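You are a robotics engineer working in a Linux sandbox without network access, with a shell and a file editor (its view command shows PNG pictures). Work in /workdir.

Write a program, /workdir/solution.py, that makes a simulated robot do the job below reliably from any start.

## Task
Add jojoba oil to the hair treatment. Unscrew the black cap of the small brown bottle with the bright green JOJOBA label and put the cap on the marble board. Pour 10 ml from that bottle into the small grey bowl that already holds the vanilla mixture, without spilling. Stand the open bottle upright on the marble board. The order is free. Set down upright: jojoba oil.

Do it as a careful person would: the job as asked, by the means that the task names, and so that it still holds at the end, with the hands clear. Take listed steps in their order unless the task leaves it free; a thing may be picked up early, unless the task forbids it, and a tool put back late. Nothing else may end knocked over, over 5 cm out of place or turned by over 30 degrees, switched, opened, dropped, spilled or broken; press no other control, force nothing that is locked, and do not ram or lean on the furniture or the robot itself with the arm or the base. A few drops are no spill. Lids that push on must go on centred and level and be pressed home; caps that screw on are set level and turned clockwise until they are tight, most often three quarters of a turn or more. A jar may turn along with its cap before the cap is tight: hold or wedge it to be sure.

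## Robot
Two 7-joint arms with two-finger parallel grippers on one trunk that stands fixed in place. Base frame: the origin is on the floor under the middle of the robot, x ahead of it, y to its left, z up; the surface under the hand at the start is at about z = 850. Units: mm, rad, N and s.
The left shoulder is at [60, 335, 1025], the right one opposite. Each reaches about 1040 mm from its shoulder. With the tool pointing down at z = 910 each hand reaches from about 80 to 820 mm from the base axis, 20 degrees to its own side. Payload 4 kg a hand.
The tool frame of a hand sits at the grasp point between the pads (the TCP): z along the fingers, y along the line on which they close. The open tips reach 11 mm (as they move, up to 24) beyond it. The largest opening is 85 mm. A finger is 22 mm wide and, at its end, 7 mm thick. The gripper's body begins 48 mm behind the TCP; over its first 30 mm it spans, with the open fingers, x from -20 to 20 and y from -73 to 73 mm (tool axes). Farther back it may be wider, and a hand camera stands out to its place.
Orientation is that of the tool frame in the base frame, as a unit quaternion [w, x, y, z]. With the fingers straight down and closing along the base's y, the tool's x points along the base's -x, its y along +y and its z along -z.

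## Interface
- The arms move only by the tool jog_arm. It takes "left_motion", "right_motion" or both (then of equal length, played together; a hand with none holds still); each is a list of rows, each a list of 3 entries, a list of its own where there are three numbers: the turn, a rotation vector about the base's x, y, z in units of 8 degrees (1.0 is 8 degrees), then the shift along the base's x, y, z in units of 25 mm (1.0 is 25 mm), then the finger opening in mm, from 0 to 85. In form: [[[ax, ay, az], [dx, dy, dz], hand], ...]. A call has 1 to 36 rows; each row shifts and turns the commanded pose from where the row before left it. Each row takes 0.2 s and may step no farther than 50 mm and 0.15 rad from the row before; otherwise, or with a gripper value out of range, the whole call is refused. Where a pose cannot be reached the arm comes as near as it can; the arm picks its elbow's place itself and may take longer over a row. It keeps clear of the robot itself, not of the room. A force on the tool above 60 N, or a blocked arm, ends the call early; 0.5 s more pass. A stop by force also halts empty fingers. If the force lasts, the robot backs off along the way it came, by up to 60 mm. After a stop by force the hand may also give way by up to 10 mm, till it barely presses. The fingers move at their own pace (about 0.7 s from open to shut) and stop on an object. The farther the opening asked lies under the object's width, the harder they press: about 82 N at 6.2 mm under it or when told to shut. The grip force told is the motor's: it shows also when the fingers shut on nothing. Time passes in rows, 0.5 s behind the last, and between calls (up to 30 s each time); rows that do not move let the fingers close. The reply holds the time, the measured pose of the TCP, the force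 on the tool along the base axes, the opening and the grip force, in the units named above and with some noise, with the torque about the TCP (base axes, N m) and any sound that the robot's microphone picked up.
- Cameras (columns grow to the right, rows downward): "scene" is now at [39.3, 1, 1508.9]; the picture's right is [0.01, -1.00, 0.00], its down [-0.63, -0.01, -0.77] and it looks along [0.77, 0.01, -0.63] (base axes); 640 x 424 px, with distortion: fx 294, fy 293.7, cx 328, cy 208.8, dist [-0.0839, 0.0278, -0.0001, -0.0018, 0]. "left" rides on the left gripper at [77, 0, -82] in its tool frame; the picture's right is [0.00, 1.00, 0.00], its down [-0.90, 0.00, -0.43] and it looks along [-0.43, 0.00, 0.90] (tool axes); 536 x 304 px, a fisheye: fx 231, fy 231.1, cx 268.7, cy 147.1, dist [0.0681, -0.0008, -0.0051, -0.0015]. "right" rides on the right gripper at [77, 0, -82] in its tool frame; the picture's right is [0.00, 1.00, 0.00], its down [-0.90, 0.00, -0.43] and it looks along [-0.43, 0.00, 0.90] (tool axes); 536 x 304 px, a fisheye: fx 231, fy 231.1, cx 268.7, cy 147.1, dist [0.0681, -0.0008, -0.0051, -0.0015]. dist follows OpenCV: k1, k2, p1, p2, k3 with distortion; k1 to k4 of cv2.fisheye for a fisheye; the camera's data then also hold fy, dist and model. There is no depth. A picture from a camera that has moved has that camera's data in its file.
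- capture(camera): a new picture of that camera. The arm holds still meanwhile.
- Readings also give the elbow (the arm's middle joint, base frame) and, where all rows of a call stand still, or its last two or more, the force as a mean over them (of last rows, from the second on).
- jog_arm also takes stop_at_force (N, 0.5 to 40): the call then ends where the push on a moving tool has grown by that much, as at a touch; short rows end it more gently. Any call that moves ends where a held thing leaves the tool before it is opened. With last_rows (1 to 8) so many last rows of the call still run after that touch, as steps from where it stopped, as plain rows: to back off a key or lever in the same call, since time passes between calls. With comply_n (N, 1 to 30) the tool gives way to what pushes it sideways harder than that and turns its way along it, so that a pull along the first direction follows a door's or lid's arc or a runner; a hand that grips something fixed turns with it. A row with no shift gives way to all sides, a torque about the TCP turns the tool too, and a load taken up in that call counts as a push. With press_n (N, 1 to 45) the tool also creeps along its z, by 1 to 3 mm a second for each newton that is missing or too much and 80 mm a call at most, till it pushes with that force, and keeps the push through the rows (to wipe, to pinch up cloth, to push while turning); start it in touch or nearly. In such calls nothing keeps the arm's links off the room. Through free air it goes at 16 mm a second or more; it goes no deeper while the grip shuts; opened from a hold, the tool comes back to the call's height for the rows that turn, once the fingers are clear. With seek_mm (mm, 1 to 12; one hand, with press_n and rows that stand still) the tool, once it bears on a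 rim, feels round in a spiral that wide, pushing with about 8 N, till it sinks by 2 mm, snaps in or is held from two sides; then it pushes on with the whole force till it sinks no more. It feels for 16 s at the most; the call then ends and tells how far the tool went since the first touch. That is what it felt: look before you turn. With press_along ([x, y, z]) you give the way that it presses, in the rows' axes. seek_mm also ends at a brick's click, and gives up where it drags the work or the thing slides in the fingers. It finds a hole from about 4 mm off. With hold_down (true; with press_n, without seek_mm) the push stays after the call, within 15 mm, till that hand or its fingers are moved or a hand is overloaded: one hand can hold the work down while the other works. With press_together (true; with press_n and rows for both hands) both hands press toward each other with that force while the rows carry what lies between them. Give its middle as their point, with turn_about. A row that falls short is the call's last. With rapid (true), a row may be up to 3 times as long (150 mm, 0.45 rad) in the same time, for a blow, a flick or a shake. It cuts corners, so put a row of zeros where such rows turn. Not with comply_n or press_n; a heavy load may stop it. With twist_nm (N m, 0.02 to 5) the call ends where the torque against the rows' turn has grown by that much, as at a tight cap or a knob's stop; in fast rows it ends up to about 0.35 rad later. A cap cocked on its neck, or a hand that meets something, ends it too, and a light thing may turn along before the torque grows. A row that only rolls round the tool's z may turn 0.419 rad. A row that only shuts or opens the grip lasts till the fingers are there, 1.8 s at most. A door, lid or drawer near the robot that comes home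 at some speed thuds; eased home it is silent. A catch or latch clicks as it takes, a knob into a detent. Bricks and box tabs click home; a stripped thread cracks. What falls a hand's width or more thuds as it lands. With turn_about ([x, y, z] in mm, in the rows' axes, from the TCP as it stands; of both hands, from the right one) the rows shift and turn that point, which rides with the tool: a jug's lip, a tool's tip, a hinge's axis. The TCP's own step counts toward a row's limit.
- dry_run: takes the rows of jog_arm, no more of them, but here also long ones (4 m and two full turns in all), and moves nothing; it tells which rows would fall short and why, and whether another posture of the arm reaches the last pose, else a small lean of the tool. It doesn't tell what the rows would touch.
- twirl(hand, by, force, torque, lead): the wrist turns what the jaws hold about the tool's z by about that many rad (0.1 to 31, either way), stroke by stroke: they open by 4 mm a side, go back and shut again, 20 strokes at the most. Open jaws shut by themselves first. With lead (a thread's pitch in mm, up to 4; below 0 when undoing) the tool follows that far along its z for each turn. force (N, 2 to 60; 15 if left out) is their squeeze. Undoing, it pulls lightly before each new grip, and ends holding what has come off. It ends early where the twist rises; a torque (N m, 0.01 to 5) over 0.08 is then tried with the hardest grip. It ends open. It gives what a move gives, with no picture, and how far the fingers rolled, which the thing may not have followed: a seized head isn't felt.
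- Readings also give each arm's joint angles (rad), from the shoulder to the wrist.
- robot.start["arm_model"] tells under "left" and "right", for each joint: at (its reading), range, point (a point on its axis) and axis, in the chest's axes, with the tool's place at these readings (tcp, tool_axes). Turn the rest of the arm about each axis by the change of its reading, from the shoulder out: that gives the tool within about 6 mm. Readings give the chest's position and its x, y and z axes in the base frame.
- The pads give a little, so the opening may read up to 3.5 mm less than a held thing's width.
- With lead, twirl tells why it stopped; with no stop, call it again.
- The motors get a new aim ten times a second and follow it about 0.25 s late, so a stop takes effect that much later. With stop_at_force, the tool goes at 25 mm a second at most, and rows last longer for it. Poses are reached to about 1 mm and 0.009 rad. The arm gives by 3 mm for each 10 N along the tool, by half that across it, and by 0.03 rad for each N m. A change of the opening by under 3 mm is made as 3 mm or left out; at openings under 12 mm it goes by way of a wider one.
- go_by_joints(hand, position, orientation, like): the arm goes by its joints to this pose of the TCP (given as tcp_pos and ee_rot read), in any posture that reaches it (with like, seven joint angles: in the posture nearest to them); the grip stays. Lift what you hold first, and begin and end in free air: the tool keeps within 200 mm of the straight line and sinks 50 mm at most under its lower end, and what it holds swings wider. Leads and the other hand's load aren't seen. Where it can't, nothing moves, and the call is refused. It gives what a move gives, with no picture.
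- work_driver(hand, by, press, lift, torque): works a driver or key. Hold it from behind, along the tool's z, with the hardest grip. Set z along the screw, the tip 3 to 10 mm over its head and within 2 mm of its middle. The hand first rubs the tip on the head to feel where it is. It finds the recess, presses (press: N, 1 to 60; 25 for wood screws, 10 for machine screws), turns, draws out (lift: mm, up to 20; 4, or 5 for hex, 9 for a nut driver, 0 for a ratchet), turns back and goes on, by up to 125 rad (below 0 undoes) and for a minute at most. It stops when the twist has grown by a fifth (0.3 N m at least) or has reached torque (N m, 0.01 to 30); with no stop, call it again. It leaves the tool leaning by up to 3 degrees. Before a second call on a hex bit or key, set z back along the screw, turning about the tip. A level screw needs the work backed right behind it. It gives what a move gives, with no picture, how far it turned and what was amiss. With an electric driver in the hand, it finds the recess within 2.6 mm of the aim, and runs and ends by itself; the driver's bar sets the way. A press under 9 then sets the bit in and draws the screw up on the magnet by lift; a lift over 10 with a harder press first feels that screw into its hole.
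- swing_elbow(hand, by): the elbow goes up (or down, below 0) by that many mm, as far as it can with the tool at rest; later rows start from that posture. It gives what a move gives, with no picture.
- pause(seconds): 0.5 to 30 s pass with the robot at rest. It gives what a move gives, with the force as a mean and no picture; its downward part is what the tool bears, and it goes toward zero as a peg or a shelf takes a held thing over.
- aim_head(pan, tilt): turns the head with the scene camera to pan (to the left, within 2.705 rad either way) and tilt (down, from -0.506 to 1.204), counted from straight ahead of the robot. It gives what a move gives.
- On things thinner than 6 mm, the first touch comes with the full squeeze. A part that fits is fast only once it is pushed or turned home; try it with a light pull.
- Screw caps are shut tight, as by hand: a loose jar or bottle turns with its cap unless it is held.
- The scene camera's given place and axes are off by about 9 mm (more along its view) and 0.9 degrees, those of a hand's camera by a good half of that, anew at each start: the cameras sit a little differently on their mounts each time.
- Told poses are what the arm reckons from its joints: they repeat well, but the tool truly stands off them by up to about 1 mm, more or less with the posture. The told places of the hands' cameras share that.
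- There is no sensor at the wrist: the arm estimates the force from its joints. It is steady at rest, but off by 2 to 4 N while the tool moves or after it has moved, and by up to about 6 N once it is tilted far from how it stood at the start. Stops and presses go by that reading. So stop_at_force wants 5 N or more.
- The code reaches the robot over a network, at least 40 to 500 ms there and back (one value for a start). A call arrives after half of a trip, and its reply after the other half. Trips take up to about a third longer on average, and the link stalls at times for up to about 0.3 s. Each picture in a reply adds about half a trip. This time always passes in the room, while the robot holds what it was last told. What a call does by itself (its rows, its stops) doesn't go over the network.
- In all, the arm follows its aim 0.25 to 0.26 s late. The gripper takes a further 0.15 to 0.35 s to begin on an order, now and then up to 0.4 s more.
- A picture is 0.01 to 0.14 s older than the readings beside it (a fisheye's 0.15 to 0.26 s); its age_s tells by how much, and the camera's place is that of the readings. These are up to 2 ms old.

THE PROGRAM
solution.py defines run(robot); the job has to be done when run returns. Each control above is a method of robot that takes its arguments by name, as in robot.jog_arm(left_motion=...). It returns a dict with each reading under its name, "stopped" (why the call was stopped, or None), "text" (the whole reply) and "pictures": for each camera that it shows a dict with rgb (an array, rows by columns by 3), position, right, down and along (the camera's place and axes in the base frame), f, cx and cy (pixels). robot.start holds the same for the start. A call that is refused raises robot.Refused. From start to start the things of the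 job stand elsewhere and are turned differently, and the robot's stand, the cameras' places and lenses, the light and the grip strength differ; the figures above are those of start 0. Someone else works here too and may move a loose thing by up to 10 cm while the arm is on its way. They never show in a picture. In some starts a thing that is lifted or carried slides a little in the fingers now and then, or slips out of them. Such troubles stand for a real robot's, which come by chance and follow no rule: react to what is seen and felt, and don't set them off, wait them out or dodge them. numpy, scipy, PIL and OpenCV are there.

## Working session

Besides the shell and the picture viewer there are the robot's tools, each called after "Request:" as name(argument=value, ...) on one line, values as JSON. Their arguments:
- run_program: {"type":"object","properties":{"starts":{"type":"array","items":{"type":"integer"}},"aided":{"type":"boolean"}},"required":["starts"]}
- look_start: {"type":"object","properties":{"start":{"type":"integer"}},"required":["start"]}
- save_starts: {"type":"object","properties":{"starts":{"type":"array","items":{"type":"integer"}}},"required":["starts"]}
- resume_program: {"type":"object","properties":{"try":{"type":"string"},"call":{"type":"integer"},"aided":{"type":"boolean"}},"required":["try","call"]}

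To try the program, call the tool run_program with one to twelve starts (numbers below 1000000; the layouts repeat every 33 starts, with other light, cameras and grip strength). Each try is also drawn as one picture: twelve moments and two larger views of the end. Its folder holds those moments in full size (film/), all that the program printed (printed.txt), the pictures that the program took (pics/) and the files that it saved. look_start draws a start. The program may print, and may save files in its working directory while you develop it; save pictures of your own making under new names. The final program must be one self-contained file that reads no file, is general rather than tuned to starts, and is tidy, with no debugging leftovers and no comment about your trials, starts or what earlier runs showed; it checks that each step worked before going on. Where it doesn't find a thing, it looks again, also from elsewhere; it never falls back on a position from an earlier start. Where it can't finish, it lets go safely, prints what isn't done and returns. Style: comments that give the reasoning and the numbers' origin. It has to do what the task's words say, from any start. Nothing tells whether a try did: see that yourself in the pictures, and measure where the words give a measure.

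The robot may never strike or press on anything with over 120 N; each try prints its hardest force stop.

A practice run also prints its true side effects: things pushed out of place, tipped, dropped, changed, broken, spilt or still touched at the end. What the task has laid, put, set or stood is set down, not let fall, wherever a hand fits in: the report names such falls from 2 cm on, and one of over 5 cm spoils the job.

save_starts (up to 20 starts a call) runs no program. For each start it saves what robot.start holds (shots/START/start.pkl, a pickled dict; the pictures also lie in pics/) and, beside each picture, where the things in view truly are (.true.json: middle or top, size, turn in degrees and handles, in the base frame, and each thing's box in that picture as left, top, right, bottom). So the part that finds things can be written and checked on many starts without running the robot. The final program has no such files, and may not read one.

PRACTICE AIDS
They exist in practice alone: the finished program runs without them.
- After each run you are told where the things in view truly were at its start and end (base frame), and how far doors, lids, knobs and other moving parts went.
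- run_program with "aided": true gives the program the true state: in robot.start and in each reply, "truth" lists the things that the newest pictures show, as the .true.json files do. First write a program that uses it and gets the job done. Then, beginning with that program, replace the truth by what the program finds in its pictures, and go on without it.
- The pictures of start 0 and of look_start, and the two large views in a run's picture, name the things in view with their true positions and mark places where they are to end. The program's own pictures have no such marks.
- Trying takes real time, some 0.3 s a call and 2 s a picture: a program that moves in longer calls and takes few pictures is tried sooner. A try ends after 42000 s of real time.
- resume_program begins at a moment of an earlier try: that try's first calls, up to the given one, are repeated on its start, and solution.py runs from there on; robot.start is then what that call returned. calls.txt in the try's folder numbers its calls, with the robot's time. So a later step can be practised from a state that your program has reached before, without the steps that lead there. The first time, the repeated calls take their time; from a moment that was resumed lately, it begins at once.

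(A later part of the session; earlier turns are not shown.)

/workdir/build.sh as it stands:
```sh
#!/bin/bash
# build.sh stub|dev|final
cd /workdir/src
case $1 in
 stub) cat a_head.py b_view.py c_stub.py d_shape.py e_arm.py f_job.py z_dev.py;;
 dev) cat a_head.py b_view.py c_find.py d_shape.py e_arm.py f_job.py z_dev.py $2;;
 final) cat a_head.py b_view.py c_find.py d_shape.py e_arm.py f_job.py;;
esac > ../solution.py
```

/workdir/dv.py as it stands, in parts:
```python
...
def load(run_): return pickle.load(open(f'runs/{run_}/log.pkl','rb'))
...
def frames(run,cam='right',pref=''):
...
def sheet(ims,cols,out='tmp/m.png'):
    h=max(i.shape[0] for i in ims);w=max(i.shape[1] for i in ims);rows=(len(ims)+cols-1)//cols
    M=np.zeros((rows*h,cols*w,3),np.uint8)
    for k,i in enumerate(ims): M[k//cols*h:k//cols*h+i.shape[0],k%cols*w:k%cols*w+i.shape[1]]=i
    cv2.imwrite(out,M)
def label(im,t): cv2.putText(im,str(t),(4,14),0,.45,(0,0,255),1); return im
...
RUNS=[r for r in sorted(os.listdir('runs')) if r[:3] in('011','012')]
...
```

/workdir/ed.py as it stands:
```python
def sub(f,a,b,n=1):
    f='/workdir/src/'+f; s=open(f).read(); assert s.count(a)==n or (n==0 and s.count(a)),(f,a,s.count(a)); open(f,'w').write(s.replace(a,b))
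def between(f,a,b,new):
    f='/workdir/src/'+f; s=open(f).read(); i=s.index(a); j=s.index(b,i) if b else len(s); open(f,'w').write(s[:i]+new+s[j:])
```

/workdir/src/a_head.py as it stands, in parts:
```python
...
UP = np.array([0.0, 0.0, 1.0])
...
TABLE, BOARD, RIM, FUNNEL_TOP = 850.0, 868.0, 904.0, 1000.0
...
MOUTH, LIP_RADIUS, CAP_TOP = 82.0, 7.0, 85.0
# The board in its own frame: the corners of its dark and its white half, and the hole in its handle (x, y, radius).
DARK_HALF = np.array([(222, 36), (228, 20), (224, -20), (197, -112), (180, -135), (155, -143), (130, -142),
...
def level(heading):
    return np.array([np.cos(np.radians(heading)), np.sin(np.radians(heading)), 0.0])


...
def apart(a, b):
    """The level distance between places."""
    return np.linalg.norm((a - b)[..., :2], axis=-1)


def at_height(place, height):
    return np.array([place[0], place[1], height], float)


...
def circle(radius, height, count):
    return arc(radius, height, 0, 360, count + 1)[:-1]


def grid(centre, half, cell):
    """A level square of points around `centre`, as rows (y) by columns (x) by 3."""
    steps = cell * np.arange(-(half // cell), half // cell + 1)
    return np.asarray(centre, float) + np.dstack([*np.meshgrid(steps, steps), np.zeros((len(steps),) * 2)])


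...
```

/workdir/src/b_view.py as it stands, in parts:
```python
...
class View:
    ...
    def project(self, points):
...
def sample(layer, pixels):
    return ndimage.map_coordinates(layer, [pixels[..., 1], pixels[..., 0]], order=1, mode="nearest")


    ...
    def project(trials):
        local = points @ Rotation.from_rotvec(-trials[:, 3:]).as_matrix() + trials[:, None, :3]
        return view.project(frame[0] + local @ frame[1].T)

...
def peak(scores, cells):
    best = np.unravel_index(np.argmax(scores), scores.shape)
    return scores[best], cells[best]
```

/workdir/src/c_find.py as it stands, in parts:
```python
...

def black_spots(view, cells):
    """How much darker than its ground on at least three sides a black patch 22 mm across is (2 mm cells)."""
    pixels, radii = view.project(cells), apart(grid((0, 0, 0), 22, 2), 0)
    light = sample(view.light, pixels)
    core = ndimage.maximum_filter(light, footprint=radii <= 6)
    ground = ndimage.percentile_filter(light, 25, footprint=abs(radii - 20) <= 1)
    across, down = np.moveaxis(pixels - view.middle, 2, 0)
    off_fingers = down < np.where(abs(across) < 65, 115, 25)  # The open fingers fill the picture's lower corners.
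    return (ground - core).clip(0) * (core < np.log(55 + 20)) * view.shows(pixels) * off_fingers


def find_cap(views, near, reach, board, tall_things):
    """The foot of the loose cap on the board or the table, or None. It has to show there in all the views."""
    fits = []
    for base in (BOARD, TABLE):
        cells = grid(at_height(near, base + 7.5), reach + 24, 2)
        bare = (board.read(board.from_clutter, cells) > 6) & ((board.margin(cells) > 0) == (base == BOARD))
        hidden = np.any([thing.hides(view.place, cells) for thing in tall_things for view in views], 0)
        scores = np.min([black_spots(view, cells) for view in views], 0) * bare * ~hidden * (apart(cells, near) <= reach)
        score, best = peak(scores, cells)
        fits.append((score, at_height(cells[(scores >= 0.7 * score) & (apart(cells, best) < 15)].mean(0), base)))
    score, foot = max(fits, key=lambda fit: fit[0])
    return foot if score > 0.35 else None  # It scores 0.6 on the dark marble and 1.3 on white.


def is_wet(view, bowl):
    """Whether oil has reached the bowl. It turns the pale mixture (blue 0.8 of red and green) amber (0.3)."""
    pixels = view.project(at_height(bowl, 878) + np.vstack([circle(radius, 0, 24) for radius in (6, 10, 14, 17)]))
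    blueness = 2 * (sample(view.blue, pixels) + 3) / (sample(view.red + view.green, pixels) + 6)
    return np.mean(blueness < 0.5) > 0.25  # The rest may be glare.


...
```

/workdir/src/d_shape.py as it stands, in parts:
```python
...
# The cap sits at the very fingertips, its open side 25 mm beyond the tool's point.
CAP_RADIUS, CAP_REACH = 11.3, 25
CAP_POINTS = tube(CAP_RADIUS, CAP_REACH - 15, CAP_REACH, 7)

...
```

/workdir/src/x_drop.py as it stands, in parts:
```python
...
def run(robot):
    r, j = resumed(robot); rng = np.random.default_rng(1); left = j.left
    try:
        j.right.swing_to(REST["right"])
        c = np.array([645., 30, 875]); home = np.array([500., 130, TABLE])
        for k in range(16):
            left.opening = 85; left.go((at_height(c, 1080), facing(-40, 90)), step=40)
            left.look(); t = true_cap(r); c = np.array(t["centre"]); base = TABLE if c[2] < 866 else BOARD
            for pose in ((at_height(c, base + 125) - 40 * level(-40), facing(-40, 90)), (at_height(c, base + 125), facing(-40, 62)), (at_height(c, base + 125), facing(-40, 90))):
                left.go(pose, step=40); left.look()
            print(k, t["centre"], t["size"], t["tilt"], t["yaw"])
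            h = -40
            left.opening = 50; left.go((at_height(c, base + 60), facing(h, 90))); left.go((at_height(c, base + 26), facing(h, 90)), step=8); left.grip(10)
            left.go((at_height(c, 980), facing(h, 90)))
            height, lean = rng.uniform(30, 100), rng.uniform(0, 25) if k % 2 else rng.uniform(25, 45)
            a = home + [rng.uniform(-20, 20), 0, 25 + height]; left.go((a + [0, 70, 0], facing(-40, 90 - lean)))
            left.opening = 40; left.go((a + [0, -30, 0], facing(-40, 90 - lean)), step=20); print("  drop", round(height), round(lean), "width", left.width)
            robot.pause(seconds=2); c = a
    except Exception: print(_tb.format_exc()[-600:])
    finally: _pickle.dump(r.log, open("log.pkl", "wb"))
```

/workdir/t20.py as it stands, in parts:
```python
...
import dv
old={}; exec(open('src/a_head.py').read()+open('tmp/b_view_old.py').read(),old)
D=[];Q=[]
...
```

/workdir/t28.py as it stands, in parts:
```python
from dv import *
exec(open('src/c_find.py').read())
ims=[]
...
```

Request:
resume_program(try="014_start55", call=90, aided=true)

```text
start 55: the program ran to its end; ended at 226 s after 4 calls; force stops 0; side effects: none; picture: runs/016_start55/film.png
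truly, at the start (base frame, mm): jojoba oil bottle middle [500.0, 130.0, 891.0], turned -90.0 degrees; marble board middle [730.0, 33.0, 859.0], turned 79.0 degrees; small mixing bowl middle [783.0, 26.0, 886.0], turned 79.0 degrees; bottle cap middle [500.0, 130.0, 928.0], turned -90.0 degrees
truly, at the end (base frame, mm): jojoba oil bottle middle [691.0, -41.0, 909.0], turned -83.0 degrees; marble board middle [730.0, 33.0, 859.0], turned 79.0 degrees; small mixing bowl middle [783.0, 26.0, 886.0], turned 79.0 degrees; bottle cap middle [645.0, 30.0, 875.0], turned -54.0 degrees; funnel middle [841.0, 119.0, 963.0], turned 69.0 degrees; tablespoon measure middle [749.0, 136.0, 871.0], turned -165.0 degrees; cobalt dropper bottle middle [839.0, 114.0, 907.0], turned 79.0 degrees; dropper middle [764.0, 193.0, 876.0], turned 88.0 degrees; right bulb wall of the blue bottle middle [813.0, 188.0, 884.0], slid to -0.0 (shut 0.0, open 4.0); left bulb wall of the blue bottle middle [814.0, 193.0, 884.0], slid to -0.0 (shut 0.0, open 4.0); bottle cap middle [675.0, 390.0, 940.0], turned -72.0 degrees; teaspoon measure middle [658.0, -485.0, 852.0], turned -8.0 degrees; half-teaspoon measure middle [654.0, -537.0, 852.0], turned -2.0 degrees; vanilla extract bottle middle [675.0, 390.0, 897.0], turned -72.0 degrees; right table drawer middle [508.0, -400.0, 751.0], slid to 0.0 (shut 0.0, open 320.0); left table drawer middle [509.0, 300.0, 751.0], slid to 0.0 (shut 0.0, open 320.0)
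truly, parts that move: left table drawer slides from 0 (shut) to 320 (open) mm: 0 at the start, 0 to 0 on the way, 0 at the end; left bulb wall of the serum bottle slides from 0 (shut) to 4 (open) mm: -0 at the start, -0 to -0 on the way, -0 at the end; right table drawer slides from 0 (shut) to 320 (open) mm: 0 at the start, 0 to 0 on the way, 0 at the end; right bulb wall of the blue bottle slides from 0 (shut) to 4 (open) mm: -0 at the start, -0 to -0 on the way, -0 at the end; left bulb wall of the blue bottle slides from 0 (shut) to 4 (open) mm: -0 at the start, -0 to -0 on the way, -0 at the end
Traceback (most recent call last):
  File "solution.py", line 1174, in run
    left.opening = 85; left.go((at_height(c, 1080), facing(-40, 90)), step=40)
                       ~~~~~~~^^^^^^^^^^^^^^^^^^^^^^^^^^^^^^^^^^^^^^^^^^^^^^^^
  File "solution.py", line 629, in go
    raise Trouble(f"the {self.side} arm {stopped}")
<run_path>.Trouble: the left arm out of reach
```

```bash
cd /workdir; sed -i 's/left.go((at_height(c, 1080), facing(-40, 90)), step=40)/left.go(left.drawn_in((at_height(c, 1080), facing(-40, 90))), step=40)/; s/left.go(pose, step=40); left.look()/left.go(left.drawn_in(pose), step=40); left.look()/; s/left.go((at_height(c, 980), facing(h, 90)))/left.go(left.drawn_in((at_height(c, 980), facing(h, 90))))/' src/x_drop.py; ./build.sh dev x_drop.py
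```

```text
(no output)
```

Request:
resume_program(try="014_start55", call=90, aided=true)

```text
start 55: the program ran to its end; ended at 548 s after 243 calls; force stops 0; side effects: none; picture: runs/017_start55/film.png
truly, at the start (base frame, mm): jojoba oil bottle middle [500.0, 130.0, 891.0], turned -90.0 degrees; marble board middle [730.0, 33.0, 859.0], turned 79.0 degrees; small mixing bowl middle [783.0, 26.0, 886.0], turned 79.0 degrees; bottle cap middle [500.0, 130.0, 928.0], turned -90.0 degrees
truly, at the end (base frame, mm): jojoba oil bottle middle [691.0, -41.0, 909.0], turned -83.0 degrees; marble board middle [730.0, 33.0, 859.0], turned 79.0 degrees; small mixing bowl middle [783.0, 26.0, 886.0], turned 79.0 degrees; bottle cap middle [512.0, 170.0, 857.0], turned -104.0 degrees; tablespoon measure middle [749.0, 136.0, 871.0], turned -165.0 degrees; left table drawer middle [509.0, 300.0, 751.0], slid to 0.0 (shut 0.0, open 320.0); dropper middle [764.0, 193.0, 876.0], turned 88.0 degrees; right bulb wall of the blue bottle middle [813.0, 188.0, 884.0], slid to -0.0 (shut 0.0, open 4.0); left bulb wall of the blue bottle middle [814.0, 193.0, 884.0], slid to -0.0 (shut 0.0, open 4.0); funnel middle [841.0, 119.0, 963.0], turned 69.0 degrees; cobalt dropper bottle middle [839.0, 114.0, 907.0], turned 79.0 degrees; bottle cap middle [675.0, 390.0, 940.0], turned -72.0 degrees; vanilla extract bottle middle [675.0, 390.0, 897.0], turned -72.0 degrees; teaspoon measure middle [658.0, -485.0, 852.0], turned -8.0 degrees; half-teaspoon measure middle [654.0, -537.0, 852.0], turned -2.0 degrees; right table drawer middle [508.0, -400.0, 751.0], slid to 0.0 (shut 0.0, open 320.0)
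truly, parts that move: left table drawer slides from 0 (shut) to 320 (open) mm: 0 at the start, 0 to 0 on the way, 0 at the end; left bulb wall of the serum bottle slides from 0 (shut) to 4 (open) mm: -0 at the start, -0 to -0 on the way, -0 at the end; right table drawer slides from 0 (shut) to 320 (open) mm: 0 at the start, 0 to 0 on the way, 0 at the end; right bulb wall of the blue bottle slides from 0 (shut) to 4 (open) mm: -0 at the start, -0 to -0 on the way, -0 at the end; left bulb wall of the blue bottle slides from 0 (shut) to 4 (open) mm: -0 at the start, -0 to -0 on the way, -0 at the end
0 [645.0, 30.0, 875.0] [23.0, 22.0, 14.0] 0 -54.0
  drop 66 44 width 40.3
1 [485.0, 233.0, 861.0] [23.0, 22.0, 14.0] 91 23.0
  drop 96 8 width 40.0
2 [520.0, 144.0, 857.0] [23.0, 22.0, 14.0] 180 5.0
  drop 88 33 width 40.0
3 [527.0, 145.0, 861.0] [23.0, 22.0, 14.0] 91 51.0
  drop 32 19 width 40.0
4 [540.0, 118.0, 857.0] [23.0, 22.0, 14.0] 180 4.0
  drop 53 41 width 40.0
5 [567.0, 93.0, 857.0] [23.0, 22.0, 14.0] 180 67.0
  drop 62 3 width 40.0
6 [529.0, 185.0, 857.0] [23.0, 22.0, 14.0] 180 72.0
  drop 44 30 width 40.0
7 [549.0, 141.0, 857.0] [23.0, 22.0, 14.0] 180 65.0
  drop 50 12 width 40.0
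8 [550.0, 152.0, 857.0] [23.0, 22.0, 14.0] 180 65.0
  drop 97 39 width 40.0
9 [607.0, 115.0, 857.0] [23.0, 22.0, 14.0] 180 66.0
  drop 49 4 width 40.0
10 [549.0, 167.0, 857.0] [23.0, 22.0, 14.0] 180 82.0
  drop 66 27 width 40.0
11 [528.0, 155.0, 861.0] [23.0, 22.0, 14.0] 91 41.0
  drop 84 15 width 40.3
12 [509.0, 183.0, 857.0] [23.0, 22.0, 14.0] 0 32.0
  drop 33 36 width 40.0
13 [491.0, 139.0, 857.0] [23.0, 22.0, 14.0] 180 -145.0
  drop 34 16 width 40.0
14 [522.0, 173.0, 861.0] [23.0, 22.0, 14.0] 91 -131.0
  drop 72 30 width 40.0
15 [543.0, 149.0, 857.0] [23.0, 22.0, 14.0] 180 -154.0
  drop 66 13 width 40.0
```

```bash
cd /workdir; cat > t43.py <<'EOF'
from dv import *
F=frames('017_start55','left'); ims=[]
def tc(v):
    r=load(v.run)[v.i][3]; return [x for x in r['truth'] if x['name']=='bottle cap' and x['centre'][2]<900][0]
for k in (0,12,2,4,1,3,11,14):
    for v in F[4*k+1:4*k+4]:
        t=tc(v); cells=grid(np.array(t['centre'])+4*UP,24,.3)
        im=np.dstack([sample(c,v.project(cells)) for c in (v.blue,v.green,v.red)])[::-1]
        ims.append(label((255*(im.clip(0,255)/255)**.55).astype(np.uint8).copy(),f"{k} t{t['tilt']} y{t['yaw']:.0f}"))
sheet(ims,6)
EOF
python t43.py
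```

```text
(no output)
```

View /workdir/tmp/m.png

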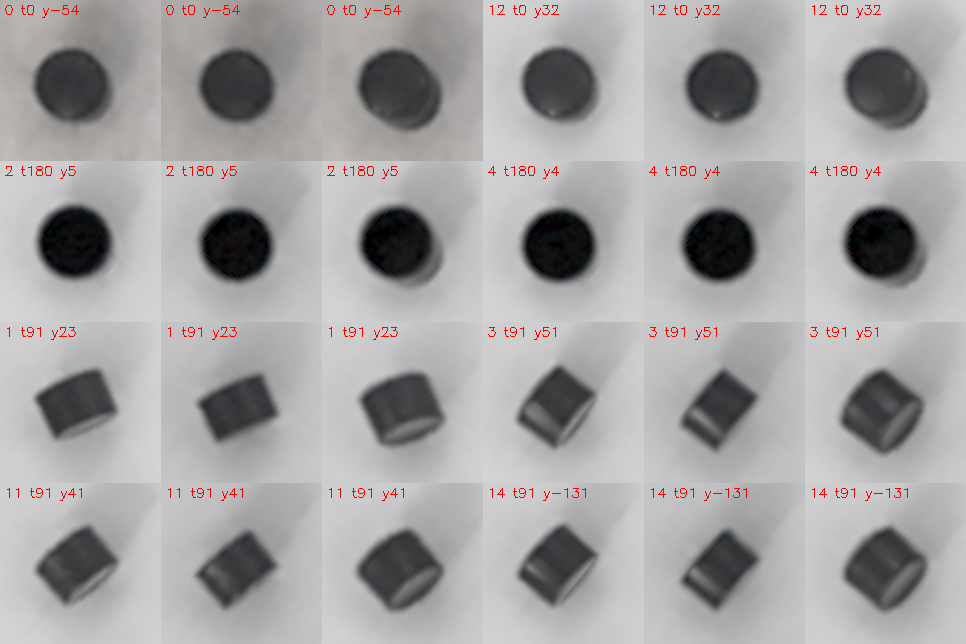

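```bash
cd /workdir; python - <<'EOF'
from ed import *
sub('a_head.py','''# The board in its own frame''','''CAP_RADIUS, CAP_HEIGHT = 11.3, 14.0
# The board in its own frame''')
sub('d_shape.py','CAP_RADIUS, CAP_REACH = 11.3, 25','CAP_REACH = 25'); sub('d_shape.py','CAP_REACH - 15','CAP_REACH - CAP_HEIGHT')
sub('c_find.py','def is_wet(','''def fit_cap(view, foot):
    """The cap seen from straight above: a disc, or a rectangle if it lies on its side."""
    centres, rays = grid(foot + 9 * UP, 6, 1).reshape(-1, 1, 3), circle(1, 0, 36)
    outlines = {axis: 1 / np.maximum(abs(rays @ level(axis)) * 2 / CAP_HEIGHT, abs(rays @ level(axis + 90)) / CAP_RADIUS)
                for axis in range(0, 180, 6)} | {None: np.full(len(rays), CAP_RADIUS)}
    fits = []
    for axis, radii in outlines.items():
        inner, outer = (sample(view.light, view.project(centres + rays * (radii[:, None] + off))) for off in (-2, 2))
        fits.append((*peak((outer - inner).clip(max=1).mean(1), centres[:, 0]), axis))
    _, centre, axis = max(fits, key=lambda fit: fit[0])
    # Its top shows as a grey of 20 or more, its inside as 8 at most.
    grey = np.median(sample(view.grey, view.project(centre + circle(4, 0, 12))))
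    return Cap(at_height(centre, foot[2]), axis is None and grey > 13, axis), grey, fits[-1][0], max(f[0] for f in fits[:-1])


def is_wet(''')
sub('c_find.py','def black_spots(','''# The loose cap: where it lies, whether open side down, and the bearing of its axis if that is level.
Cap = collections.namedtuple("Cap", "foot upright axis")


def black_spots(''')
sub('c_find.py','    core = ndimage.maximum_filter(light, footprint=radii <= 6)\n','    core = ndimage.percentile_filter(light, 80, footprint=radii <= 7)\n')
sub('c_find.py','base + 7.5','base + CAP_HEIGHT / 2')
EOF
cat > t44.py <<'EOF'
from dv import *
F=frames('017_start55','left')
def tc(v):
    r=load(v.run)[v.i][3]; return [x for x in r['truth'] if x['name']=='bottle cap' and x['centre'][2]<900][0]
for k in (0,12,2,4,1,3,11,14):
    out=''
    for v in F[4*k:4*k+4:2]+[F[4*k+3]]:
        t=tc(v); C=np.array(t['centre']); foot=at_height(C,TABLE if C[2]<866 else BOARD); cells=grid(foot+7*UP,40,2); s,p=peak(black_spots(v,cells),cells)
        c,g,d,b=fit_cap(v,at_height(p,foot[2])); out+=f' | spot {s:.2f} {apart(p,C):.0f} e{apart(c.foot,C):.0f} up{int(c.upright)} ax{c.axis} g{g:.0f} {d:.2f}/{b:.2f}'
    print(k,t['tilt'],(t['yaw']+90)%180,out)
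out=[]
for r in sorted(os.listdir('runs')):
    if r[:3] not in('013','014'): continue
    N=[n for n in pickle.load(open(f'runs/{r}/notes.pkl','rb')) if n[1]=='find_cap' and n[2] is not None]
    for n in N:
        v=[v for v in frames(r,'left') if v.i==n[0]-1]
        if v: c,g,d,b=fit_cap(v[0],n[2]); out.append(f'{r[-2:]} up{int(c.upright)} ax{c.axis} g{g:.0f} {d:.2f}/{b:.2f}')
for r in RUNS:
    L=[v for v in frames(r,'left') if v.tag.startswith('put_cap')]
    if len(L)>1 and r not in('012_start8','012_start12'):
        c,g,d,b=fit_cap(L[1],at_height(L[1].T['bottle cap']['centre'],BOARD)); out.append(f'{r[-2:]} up{int(c.upright)} ax{c.axis} g{g:.0f} {d:.2f}/{b:.2f}')
print(' | '.join(out))
EOF
python t44.py
```

```text
0 0 36.0  | spot 1.27 4 e3 up1 axNone g19 1.00/0.66 | spot 1.26 4 e2 up1 axNone g16 1.00/0.67 | spot 1.23 2 e2 up1 axNone g18 0.86/0.63
12 0 122.0  | spot 1.35 0 e3 up1 axNone g21 0.94/0.70 | spot 1.46 2 e3 up1 axNone g16 1.00/0.70 | spot 1.37 2 e2 up1 axNone g21 0.91/0.67
2 180 95.0  | spot 1.98 3 e2 up0 axNone g3 1.00/0.80 | spot 2.01 2 e3 up0 axNone g1 1.00/0.74 | spot 1.99 3 e3 up0 axNone g2 1.00/0.74
4 180 94.0  | spot 2.03 3 e3 up0 axNone g2 1.00/0.78 | spot 2.01 3 e3 up0 axNone g1 1.00/0.74 | spot 1.99 2 e3 up0 axNone g2 1.00/0.75
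1 91 113.0  | spot 1.29 4 e3 up1 axNone g27 0.97/0.72 | spot 1.37 4 e2 up0 ax114 g18 0.73/1.00 | spot 1.34 4 e2 up1 axNone g24 0.93/0.89
3 91 141.0  | spot 1.29 4 e3 up0 ax138 g23 0.82/0.83 | spot 1.39 2 e3 up0 ax138 g18 0.70/0.97 | spot 1.26 6 e4 up1 axNone g26 0.93/0.85
11 91 131.0  | spot 1.33 6 e3 up1 axNone g22 0.90/0.80 | spot 1.32 0 e2 up0 ax132 g21 0.70/0.99 | spot 1.34 4 e2 up1 axNone g20 0.93/0.88
14 91 139.0  | spot 1.29 6 e4 up1 axNone g27 0.93/0.78 | spot 1.35 2 e2 up0 ax138 g19 0.68/0.97 | spot 1.27 6 e2 up1 axNone g25 0.92/0.86
33 up1 axNone g23 0.99/0.69 | 46 up1 axNone g25 0.86/0.67 | 47 up0 axNone g3 0.85/0.78 | 48 up1 axNone g24 0.88/0.68 | 49 up1 axNone g21 0.68/0.48 | 50 up1 axNone g24 0.72/0.56 | 51 up0 axNone g3 0.68/0.53 | 51 up0 axNone g4 1.00/0.87 | 52 up1 axNone g22 0.89/0.68 | 53 up1 axNone g22 0.95/0.67 | 54 up1 axNone g23 0.91/0.71 | 55 up1 axNone g24 0.93/0.68 | 56 up1 axNone g19 0.82/0.56 | t1 up1 axNone g29 0.92/0.70 | 12 up1 axNone g28 0.95/0.71 | 14 up1 axNone g21 0.48/0.44 | t0 up1 axNone g19 0.84/0.61 | 10 up1 axNone g27 0.91/0.69 | t2 up1 axNone g26 0.92/0.71 | t3 up1 axNone g23 0.96/0.70 | t4 up1 axNone g24 0.92/0.71 | t5 up1 axNone g25 0.95/0.69 | t6 up1 axNone g20 0.81/0.60 | t7 up1 axNone g21 0.79/0.54
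```

```bash
cd /workdir && wc -l src/*.py && cat build.sh && cat src/a_head.py src/b_view.py
```

```text
  111 src/a_head.py
  141 src/b_view.py
  178 src/c_find.py
  128 src/d_shape.py
  114 src/e_arm.py
  457 src/f_job.py
   31 src/x_drop.py
   47 src/z_dev.py
 1207 total
#!/bin/bash
# build.sh stub|dev|final
cd /workdir/src
case $1 in
 stub) cat a_head.py b_view.py c_stub.py d_shape.py e_arm.py f_job.py z_dev.py;;
 dev) cat a_head.py b_view.py c_find.py d_shape.py e_arm.py f_job.py z_dev.py $2;;
 final) cat a_head.py b_view.py c_find.py d_shape.py e_arm.py f_job.py;;
esac > ../solution.py
"""Add 10 ml of jojoba oil to the hair treatment.

The right hand takes the bottle from the side and keeps it until it stands on the board. The left hand unscrews the
cap from above and lays it on the board. The right hand's camera sees both the bottle's mouth and the bowl, so the
dose is set by tilting on from where the oil starts to run, and checked by the size of the puddle.

Lengths are in mm and angles in degrees. A pose is (place, axes), in the base frame. The things' shapes were measured
in calibrated pictures; their places are found anew each time.
"""
import collections
import contextlib
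import itertools

import cv2
import numpy as np
from scipy import ndimage, signal
from scipy.optimize import least_squares
from scipy.spatial import KDTree
from scipy.spatial.transform import Rotation

UP = np.array([0.0, 0.0, 1.0])
SHOULDER = {"left": np.array([60.0, 335, 1025]), "right": np.array([60.0, -335, 1025])}

# Heights of the table, the board's top, the bowl's rim and the rim of the funnel that stands in a blue bottle.
TABLE, BOARD, RIM, FUNNEL_TOP = 850.0, 868.0, 904.0, 1000.0
# The jojoba bottle, from its foot: the mouth's height and inner radius, and the height of the cap's top.
MOUTH, LIP_RADIUS, CAP_TOP = 82.0, 7.0, 85.0
CAP_RADIUS, CAP_HEIGHT = 11.3, 14.0
# The board in its own frame: the corners of its dark and its white half, and the hole in its handle (x, y, radius).
DARK_HALF = np.array([(222, 36), (228, 20), (224, -20), (197, -112), (180, -135), (155, -143), (130, -142),
                      (-100, -65), (-128, -47), (-140, -22)], float)
WHITE_HALF = np.array([(-146, 32), (-205, 43), (-223, 55), (-230, 75), (-222, 100), (-205, 114), (-185, 116),
                       (-160, 108), (-128, 95), (-102, 128), (-82, 140), (-55, 144), (-30, 139), (100, 96), (195, 60)])
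BOARD_OUTLINE, BOARD_HOLE = np.vstack([DARK_HALF, WHITE_HALF]), (-189, 78, 20)

DOSE = 10.0
# What runs out for each further degree of tilt, and the puddle for a given amount added (ml, radius, height).
# Both were weighed on the kitchen scale, at 0.9 g to the ml.
ML_PER_DEGREE = 1.1
PUDDLES = np.array([(0, 20.9, 876.5), (2.2, 22.9, 878.0), (5.5, 24.9, 879.8), (8.3, 26.7, 881.1), (11.1, 27.9, 882.3),
                    (14.4, 29.0, 883.6), (19, 30.0, 885.3)])


class Trouble(Exception):
    """A step did not work out; the job goes on from whatever state that has left."""


# ---------------------------------------------------------------------------------------------------------- geometry

def level(heading):
    return np.array([np.cos(np.radians(heading)), np.sin(np.radians(heading)), 0.0])


def bearing(vector):
    return np.degrees(np.arctan2(vector[1], vector[0]))


def apart(a, b):
    """The level distance between places."""
    return np.linalg.norm((a - b)[..., :2], axis=-1)


def at_height(place, height):
    return np.array([place[0], place[1], height], float)


def turned(axis, degrees):
    return Rotation.from_rotvec(np.radians(degrees) * np.asarray(axis, float)).as_matrix()


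def facing(heading, pitch):
    """Tool axes with the fingers toward `heading`, `pitch` below level, closing level, the camera on top."""
    ahead, cos, sin = level(heading), np.cos(np.radians(pitch)), np.sin(np.radians(pitch))
    x, z = ahead * sin + UP * cos, ahead * cos - UP * sin
    return np.c_[x, np.cross(z, x), z]


def shifted(pose, shift):
    return pose[0] + shift, pose[1]


def along(start, corners, step, turn):
    """Poses after `start` on straight lines through `corners`, at most `step` mm and `turn` degrees apart."""
    poses = []
    for a, b in zip([start, *corners], corners):
        shift, spin = b[0] - a[0], Rotation.from_matrix(b[1] @ a[1].T).as_rotvec()
        count = int(np.ceil(max(np.linalg.norm(shift) / step, np.degrees(np.linalg.norm(spin)) / turn, 1)))
        poses += [(a[0] + shift * part, Rotation.from_rotvec(spin * part).as_matrix() @ a[1])
                  for part in np.arange(1, count + 1) / count]
    return poses


def arc(radius, height, first, last, count):
    angles = np.radians(np.linspace(first, last, count))
    return np.c_[radius * np.cos(angles), radius * np.sin(angles), np.full(count, height)]


def circle(radius, height, count):
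    return arc(radius, height, 0, 360, count + 1)[:-1]


def grid(centre, half, cell):
    """A level square of points around `centre`, as rows (y) by columns (x) by 3."""
    steps = cell * np.arange(-(half // cell), half // cell + 1)
    return np.asarray(centre, float) + np.dstack([*np.meshgrid(steps, steps), np.zeros((len(steps),) * 2)])


def filled(polygon, size, cell):
    """The mask of a polygon on a square grid of `size` cells whose middle is the origin."""
    corners = np.round(polygon[:, :2] / cell + (size - 1) / 2).astype(np.int32)
    return cv2.fillPoly(np.zeros((size, size), np.uint8), [corners], 1) > 0


# ---------------------------------------------------------------------------------------------------------- pictures

# A hand's camera in its tool frame, from the robot's description.
CAMERA_AT = np.array([77.0, 0.0, -82.0])
CAMERA_AXES = np.array([[0, 1, 0], [-0.9026, 0, -0.4305], [-0.4305, 0, 0.9026]]).T


class View:
    """A picture with its camera."""

    def __init__(self, picture, mount=np.zeros(6)):
        rgb = picture["rgb"].astype(np.float32)
        # The brighter half of a picture is the white table; scaling it to 200 takes out exposure and colour cast.
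        self.rgb = rgb * 200 / rgb[rgb.mean(2) >= np.median(rgb.mean(2))].mean(0)
        self.red, self.green, self.blue = np.moveaxis(self.rgb, 2, 0)
        self.grey = self.rgb.mean(2)
        self.light = np.log(self.grey + 20)  # Steps in it are the same in shadow; the 20 keeps the grain down.
        self.focal = np.array([picture["f"], picture["fy"]])
        self.middle = np.array([picture["cx"], picture["cy"]])
        self.dist, self.fisheye = np.array(picture["dist"], float), picture["model"] == "fisheye"
        self.told = np.array(picture["position"], float), np.c_[picture["right"], picture["down"], picture["along"]]
        self.remount(mount)

    def remount(self, mount):
        """Correct the camera's told pose, given the motion by which the room seems to be off in its frame."""
        self.axes = self.told[1] @ Rotation.from_rotvec(-mount[3:]).as_matrix()
        self.place = self.told[0] - self.axes @ mount[:3]
        return self

    def project(self, points):
        # The lens polynomials are held level outside the field of view, where they would fold back into it.
        q, k = (np.asarray(points, float) - self.place) @ self.axes, self.dist
        if self.fisheye:
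            off = np.maximum(np.hypot(q[..., 0], q[..., 1]), 1e-9)
            angle = np.arctan2(off, q[..., 2])
            gain = np.polyval([k[3], k[2], k[1], k[0], 1], np.minimum(angle, 1.5) ** 2) * angle / off
        else:
            q = q / np.maximum(q[..., 2:], 1e-3)
            gain = np.polyval([k[4], k[1], k[0], 1], np.minimum(q[..., 0] ** 2 + q[..., 1] ** 2, 4))
        return q[..., :2] * gain[..., None] * self.focal + self.middle

    def on_plane(self, pixels, height):
        undistort = cv2.fisheye.undistortPoints if self.fisheye else cv2.undistortPoints
        flat = undistort(((pixels - self.middle) / self.focal).reshape(-1, 1, 2), np.eye(3), self.dist)[:, 0]
        rays = np.c_[flat, np.ones(len(flat))] @ self.axes.T
        return self.place + rays * (height - self.place[2]) / np.minimum(rays[:, 2:], -1e-3)

    def shows(self, pixels):
        """Which pixels lie in the picture; a fisheye's is black beyond 262 px from its middle."""
        height, width = self.grey.shape
        inside = ((pixels > 3) & (pixels < (width - 4, height - 4))).all(-1)
        return inside & (np.linalg.norm(pixels - self.middle, axis=-1) < (262 if self.fisheye else width))


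def sample(layer, pixels):
    return ndimage.map_coordinates(layer, [pixels[..., 1], pixels[..., 0]], order=1, mode="nearest")


def motions(*ranges):
    """All combinations of the given values of a motion: shift x, y, z, then a rotation vector in rad."""
    return np.stack(np.meshgrid(*ranges, *[0.0] * (6 - len(ranges))), -1).reshape(-1, 6)


def moved(frame, motion):
    return frame[0] + frame[1] @ motion[:3], frame[1] @ Rotation.from_rotvec(motion[3:]).as_matrix()


def fit_outline(view, frame, lines, guesses, spread):
    """The motion of `frame` that lays a thing's outline on the picture's edges, and the share of it that fits.

    `lines` holds (layer, points in `frame`); each line runs so that the layer is higher on its left in the picture.
    `spread` is how far each part of the motion may be expected to go. Distance along the line of sight changes the
    outline little, so several of the best `guesses` are refined.
    """
    points, cuts = np.vstack([line for _, line in lines]), np.cumsum([len(line) for _, line in lines])[:-1]

    def project(trials):
        local = points @ Rotation.from_rotvec(-trials[:, 3:]).as_matrix() + trials[:, None, :3]
        return view.project(frame[0] + local @ frame[1].T)

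    def read(pixels):
        return np.hstack([sample(layer, part) for (layer, _), part in zip(lines, np.split(pixels, cuts, axis=1))])

    def misfit(trial, edges, sharp):
        # Edges are good to about 0.4 px; the logarithm keeps wrong ones from pulling.
        across = ((project(trial[None])[0] - edges) * normals).sum(1)[sharp] / 0.4
        return np.r_[np.sign(across) * np.sqrt(np.log1p(across ** 2)), trial / spread]

    def refine(motion):
        for reach in (4, 2):
            # Profiles across the lines in tenths of a pixel, with 2 px more at each end for the smoothing.
            pixels, steps = project(motion[None])[0], np.arange(-reach - 2, reach + 2.01, 0.1)
            rise = 10 * ndimage.gaussian_filter1d(read(pixels + steps[:, None, None] * normals), 7, 0, order=1)[20:-20]
            edges, sharp = pixels + steps[20 + rise.argmax(0), None] * normals, (rise.max(0) > 1.5) & view.shows(pixels)
            fit = least_squares(misfit, motion, x_scale=spread, args=(edges, sharp))
            motion = fit.x
        return motion, np.sum(abs(fit.fun[:-6]) < 1.3) / len(points)

    run = np.vstack([np.gradient(part, axis=0) for part in np.split(project(np.zeros((1, 6)))[0], cuts)])
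    normals, places = run[:, ::-1] * (1, -1) / np.linalg.norm(run, axis=1, keepdims=True), project(guesses)
    contrast = (read(places + 2 * normals) - read(places - 2 * normals)).clip(-60, 60).mean(1)
    best = guesses[np.argsort(0.3 * np.linalg.norm(guesses / spread, axis=1) - contrast)[[0, 1, 3, 7, 15, 31]]]
    return max(map(refine, best), key=lambda fit: fit[1] - 0.01 * np.linalg.norm(fit[0] / spread))


def fit_mount(view):
    """How a hand's camera sits on its mount, from the outline of the wide open fingertips (tool frame)."""
    edges = [((-10.45, 42.6, -22.2), (-10.45, 42.6, 7.8), 12), ((-4.45, 42.6, 10.8), (6, 42.6, 10.8), 8),
             ((9, 44.1, 10.8), (9, 49.25, 10.8), 6), ((9, 50.75, 9.3), (9, 50.75, 6.3), 2)]
    finger = [np.linspace(*edge) for edge in edges]
    both = finger + [line[::-1] * (1, -1, 1) for line in finger]
    lines = [(view.grey, (line - CAMERA_AT) @ CAMERA_AXES) for line in both]
    # The description has the mount off by about 5 mm and 0.008 rad; three times that is searched.
    guesses = motions(range(-15, 16), range(-15, 16), range(-20, 21, 2))
    return fit_outline(view.remount(np.zeros(6)), view.told, lines, guesses, np.repeat([20, 0.008], 3))


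def slopes(plan, blur):
    """The gradient of a plan as complex numbers, x + iy."""
    down, across = np.gradient(ndimage.gaussian_filter(plan, blur))
    return across + 1j * down


def edge_field(views, cells, blur, faint):
    """For each view, the edges as they would lie on a level grid: of length 1 where well above `faint`."""
    for view in views:
        pixels = view.project(cells)
        slope = slopes(sample(view.light, pixels), blur)
        yield view.shows(pixels) * slope / np.hypot(abs(slope), faint)


def match(field, pattern):
    """How well an edge pattern fits at each cell, 1 at best."""
    return signal.correlate(field, pattern / abs(pattern).sum(), "same", "fft").real


def peak(scores, cells):
    best = np.unravel_index(np.argmax(scores), scores.shape)
    return scores[best], cells[best]
```

```bash
cd /workdir && cat src/c_find.py
```

```text
# ---------------------------------------------------------------------------------------------------- finding things

# Scores from which the board and a rim count as seen. Other things reach about 0.35 and 0.4 in two views.
BOARD_SHOWS, RING_SHOWS = 0.38, 0.45


def board_pattern(yaw, cell):
    """The board's edges from above. The white half counts little: shadows beside it are as strong as its outline."""
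    size, axes = 4 * (2 * (260 // cell) + 1), turned(UP, yaw)[:2, :2]
    hole = circle(BOARD_HOLE[2], 0, 16)[:, :2] + BOARD_HOLE[:2]
    plan = sum(step * filled(polygon @ axes.T, size, cell / 4)
               for polygon, step in ((BOARD_OUTLINE, -0.15), (DARK_HALF, -0.85), (hole, -1.35)))
    return slopes(cv2.resize(plan, None, fx=0.25, fy=0.25, interpolation=cv2.INTER_AREA), 1)


def find_board(views):
    """Score, centre and turn of the board: roughly over all the table in reach, then finely."""
    centre, yaw, scores = np.array([650.0, 0, BOARD]), 0, []
    for half, cell, turns in ((900, 5, range(0, 360, 4)), (300, 2, np.arange(-3, 3.1, 0.75))):
        cells = grid(centre, half, cell)
        field = sum(edge_field(views, cells, 1, 0.05)) / len(views)
        fits = [(*peak(match(field, board_pattern(yaw + turn, cell)), cells), yaw + turn) for turn in turns]
        score, centre, yaw = max(fits, key=lambda fit: fit[0])
        scores.append(score)
    return scores[0], centre, yaw


def ring_scores(views, cells, inner, outer):
    """How much of a level ring shows around each cell (1.5 mm cells).

    A rim is brighter than its ground here and darker there, so the edges' directions are doubled, which drops
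    their sign. Straight edges then score nothing.
    """
    offsets = grid((0, 0, 0), outer + 3, 1.5) @ (1, 1j, 0)
    ring = np.clip(np.minimum(abs(offsets) - inner, outer - abs(offsets)) / 1.5 + 0.5, 0, 1)
    field = sum(edges ** 2 for edges in edge_field(views, cells, 0.5, 0.02)) / len(views)
    return match(field, ring * np.exp(2j * np.angle(offsets)))


def find_bowl(views, near, reach):
    """Score and place of the bowl, by its rim (radii 35 to 37.5 mm) and by being yellowish inside."""
    cells = grid(at_height(near, RIM - 1), reach + 45, 1.5)
    floor = [view.project(cells - 24 * UP) for view in views]
    yellow = [sample(np.minimum(view.red, view.green) - view.blue, pixels) > 4 for view, pixels in zip(views, floor)]
    filled_in = ndimage.uniform_filter(np.max(yellow, 0).astype(float), 21).clip(0, 0.25) * 4
    return peak(ring_scores(views, cells, 34, 38) * (0.6 + 0.4 * filled_in) * (apart(cells, near) <= reach), cells)


def find_funnel(views, near, reach):
    """Score and place of the funnel, by its rim (radii 31 to 35 mm) and the blue bottle under it."""
    cells = grid(at_height(near, FUNNEL_TOP - 1), reach + 45, 1.5)
    blue = np.max([np.mean([sample((view.blue + 20) / (view.green + 20), view.project(cells - depth * UP)) > 1.3
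                            for depth in (90, 105, 120)], 0) for view in views], 0)
    scores = 0.8 * ring_scores(views, cells, 31, 35.5) + 0.3 * ndimage.uniform_filter(blue, 13)
    return peak(scores * (apart(cells, near) <= reach), cells)


def follow(find, view, place):
    """Where a round thing is now: at `place` if it shows there, else where it shows beyond doubt; or None."""
    for reach, enough in ((12, RING_SHOWS), (130, RING_SHOWS + 0.2)):
        score, found = find([view], place, reach)
        if score > enough:
            return found
    return None


def spot_label(view, base):
    """Rough foot of the jojoba bottle on a surface at height `base`, from its green label; or None."""
    red, green, blue = (np.log(ndimage.gaussian_filter(layer, 0.7) + 20) for layer in (view.red, view.green, view.blue))
    mask = (green - (red + blue) / 2 > 0.17) & (green - red > 0.06)
    blobs, count = ndimage.label(ndimage.binary_dilation(mask, iterations=3))
    # The label shows 170 mm2 of green or more, the print on other labels up to 135.
    foot, largest = None, 150
    for blob in range(1, count + 1):
        pixels = np.argwhere(mask & (blobs == blob))[:, ::-1]
        front = view.on_plane(pixels.mean(0), base + 24)[0]
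        area = len(pixels) * (np.linalg.norm(front - view.place) / view.focal[0]) ** 2
        if area > largest and apart(front, SHOULDER["right"]) < 1100:
            foot, largest = at_height(front + 12 * level(bearing(front - view.place)), base), area
    return foot


def bottle_lines(view, capped):
    """The bottle's outline as seen along x from above: the far edge of its top, and the label's two near edges."""
    radius, top = (10.9, 85.2) if capped else (8.75, 81.6)
    label = view.green - view.red
    return [(view.blue, arc(radius, top, 90, -90, 19)), (label, arc(16.7, 3.9, 135, 225, 11)),
            (label, arc(16.7, 47, 220, 140, 11))]


def fit_standing(view, foot, capped):
    """The exact foot of the bottle that stands within 20 mm of `foot`; None if no upright bottle shows there."""
    frame = foot, turned(UP, bearing(foot - view.place))
    motion, share = fit_outline(view, frame, bottle_lines(view, capped), motions(range(-20, 21), range(-12, 13)),
                                np.array([50, 50, 1e-3, 1e-4, 1e-4, 1e-4]))
    return moved(frame, motion)[0] if share > 0.6 else None


def fit_held(view, frame):
    """The pose of the open bottle in the fingers, near `frame`. It can slide and pitch between the pads."""
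    middle = 34 * UP
    pivot, lines = shifted(frame, frame[1] @ middle), [(a, line - middle) for a, line in bottle_lines(view, False)]
    guesses = motions(range(-15, 16), 0, range(-15, 16, 3), 0, np.radians(np.arange(-15, 16, 1.5)))
    motion, share = fit_outline(view, pivot, lines, guesses, np.array([5, 1, 5, 0.01, 0.03, 1e-4]))
    place, axes = moved(pivot, motion)
    return (place - axes @ middle, axes) if share > 0.8 else None


def is_capped(view, foot):
    """Whether the neck is black; the bare glass is amber, with twice as much red as blue."""
    pixels = view.project(foot + np.vstack([circle(5, height, 12) for height in (76, 79, 82)]))
    return np.median((sample(view.red, pixels) + 20) / (sample(view.blue, pixels) + 20)) < 1.4


# The loose cap: where it lies, whether open side down, and the bearing of its axis if that is level.
Cap = collections.namedtuple("Cap", "foot upright axis")


def black_spots(view, cells):
    """How much darker than its ground on at least three sides a black patch 22 mm across is (2 mm cells)."""
    pixels, radii = view.project(cells), apart(grid((0, 0, 0), 22, 2), 0)
    light = sample(view.light, pixels)
    core = ndimage.percentile_filter(light, 80, footprint=radii <= 7)
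    ground = ndimage.percentile_filter(light, 25, footprint=abs(radii - 20) <= 1)
    across, down = np.moveaxis(pixels - view.middle, 2, 0)
    off_fingers = down < np.where(abs(across) < 65, 115, 25)  # The open fingers fill the picture's lower corners.
    return (ground - core).clip(0) * (core < np.log(55 + 20)) * view.shows(pixels) * off_fingers


def find_cap(views, near, reach, board, tall_things):
    """The foot of the loose cap on the board or the table, or None. It has to show there in all the views."""
    fits = []
    for base in (BOARD, TABLE):
        cells = grid(at_height(near, base + CAP_HEIGHT / 2), reach + 24, 2)
        bare = (board.read(board.from_clutter, cells) > 6) & ((board.margin(cells) > 0) == (base == BOARD))
        hidden = np.any([thing.hides(view.place, cells) for thing in tall_things for view in views], 0)
        scores = np.min([black_spots(view, cells) for view in views], 0) * bare * ~hidden * (apart(cells, near) <= reach)
        score, best = peak(scores, cells)
        fits.append((score, at_height(cells[(scores >= 0.7 * score) & (apart(cells, best) < 15)].mean(0), base)))
    score, foot = max(fits, key=lambda fit: fit[0])
    return foot if score > 0.35 else None  # It scores 0.6 on the dark marble and 1.3 on white.


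def fit_cap(view, foot):
    """The cap seen from straight above: a disc, or a rectangle if it lies on its side."""
    centres, rays = grid(foot + 9 * UP, 6, 1).reshape(-1, 1, 3), circle(1, 0, 36)
    outlines = {axis: 1 / np.maximum(abs(rays @ level(axis)) * 2 / CAP_HEIGHT, abs(rays @ level(axis + 90)) / CAP_RADIUS)
                for axis in range(0, 180, 6)} | {None: np.full(len(rays), CAP_RADIUS)}
    fits = []
    for axis, radii in outlines.items():
        inner, outer = (sample(view.light, view.project(centres + rays * (radii[:, None] + off))) for off in (-2, 2))
        fits.append((*peak((outer - inner).clip(max=1).mean(1), centres[:, 0]), axis))
    _, centre, axis = max(fits, key=lambda fit: fit[0])
    # Its top shows as a grey of 20 or more, its inside as 8 at most.
    grey = np.median(sample(view.grey, view.project(centre + circle(4, 0, 12))))
    return Cap(at_height(centre, foot[2]), axis is None and grey > 13, axis), grey, fits[-1][0], max(f[0] for f in fits[:-1])


def is_wet(view, bowl):
    """Whether oil has reached the bowl. It turns the pale mixture (blue 0.8 of red and green) amber (0.3)."""
    pixels = view.project(at_height(bowl, 878) + np.vstack([circle(radius, 0, 24) for radius in (6, 10, 14, 17)]))
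    blueness = 2 * (sample(view.blue, pixels) + 3) / (sample(view.red + view.green, pixels) + 6)
    return np.mean(blueness < 0.5) > 0.25  # The rest may be glare.


def measure_oil(view, bowl):
    """The ml of oil in the bowl, from the size of the circle at which the puddle's yellow ends."""
    amounts = np.arange(0, 19, 0.2)
    puddles = np.c_[np.interp(amounts, PUDDLES[:, 0], PUDDLES[:, 1]), np.interp(amounts, PUDDLES[:, 0], PUDDLES[:, 2])]
    inner, outer = (np.array([circle(radius + off, height, 48) for radius, height in puddles]) for off in (-1, 1))
    # The near wall hides a part of the edge. The rest is sought around each centre within 3 mm.
    seen = apart(view.on_plane(view.project(at_height(bowl, 0) + outer[len(amounts) // 2]), RIM), bowl) < 33
    centres = grid(at_height(bowl, 0), 3, 0.5).reshape(-1, 1, 1, 3)
    yellow = (view.red + view.green) / 2 - view.blue
    step = sample(yellow, view.project(centres + inner[:, seen])) - sample(yellow, view.project(centres + outer[:, seen]))
    return amounts[step.clip(-20, 20).mean(2).max(0).argmax()]
```

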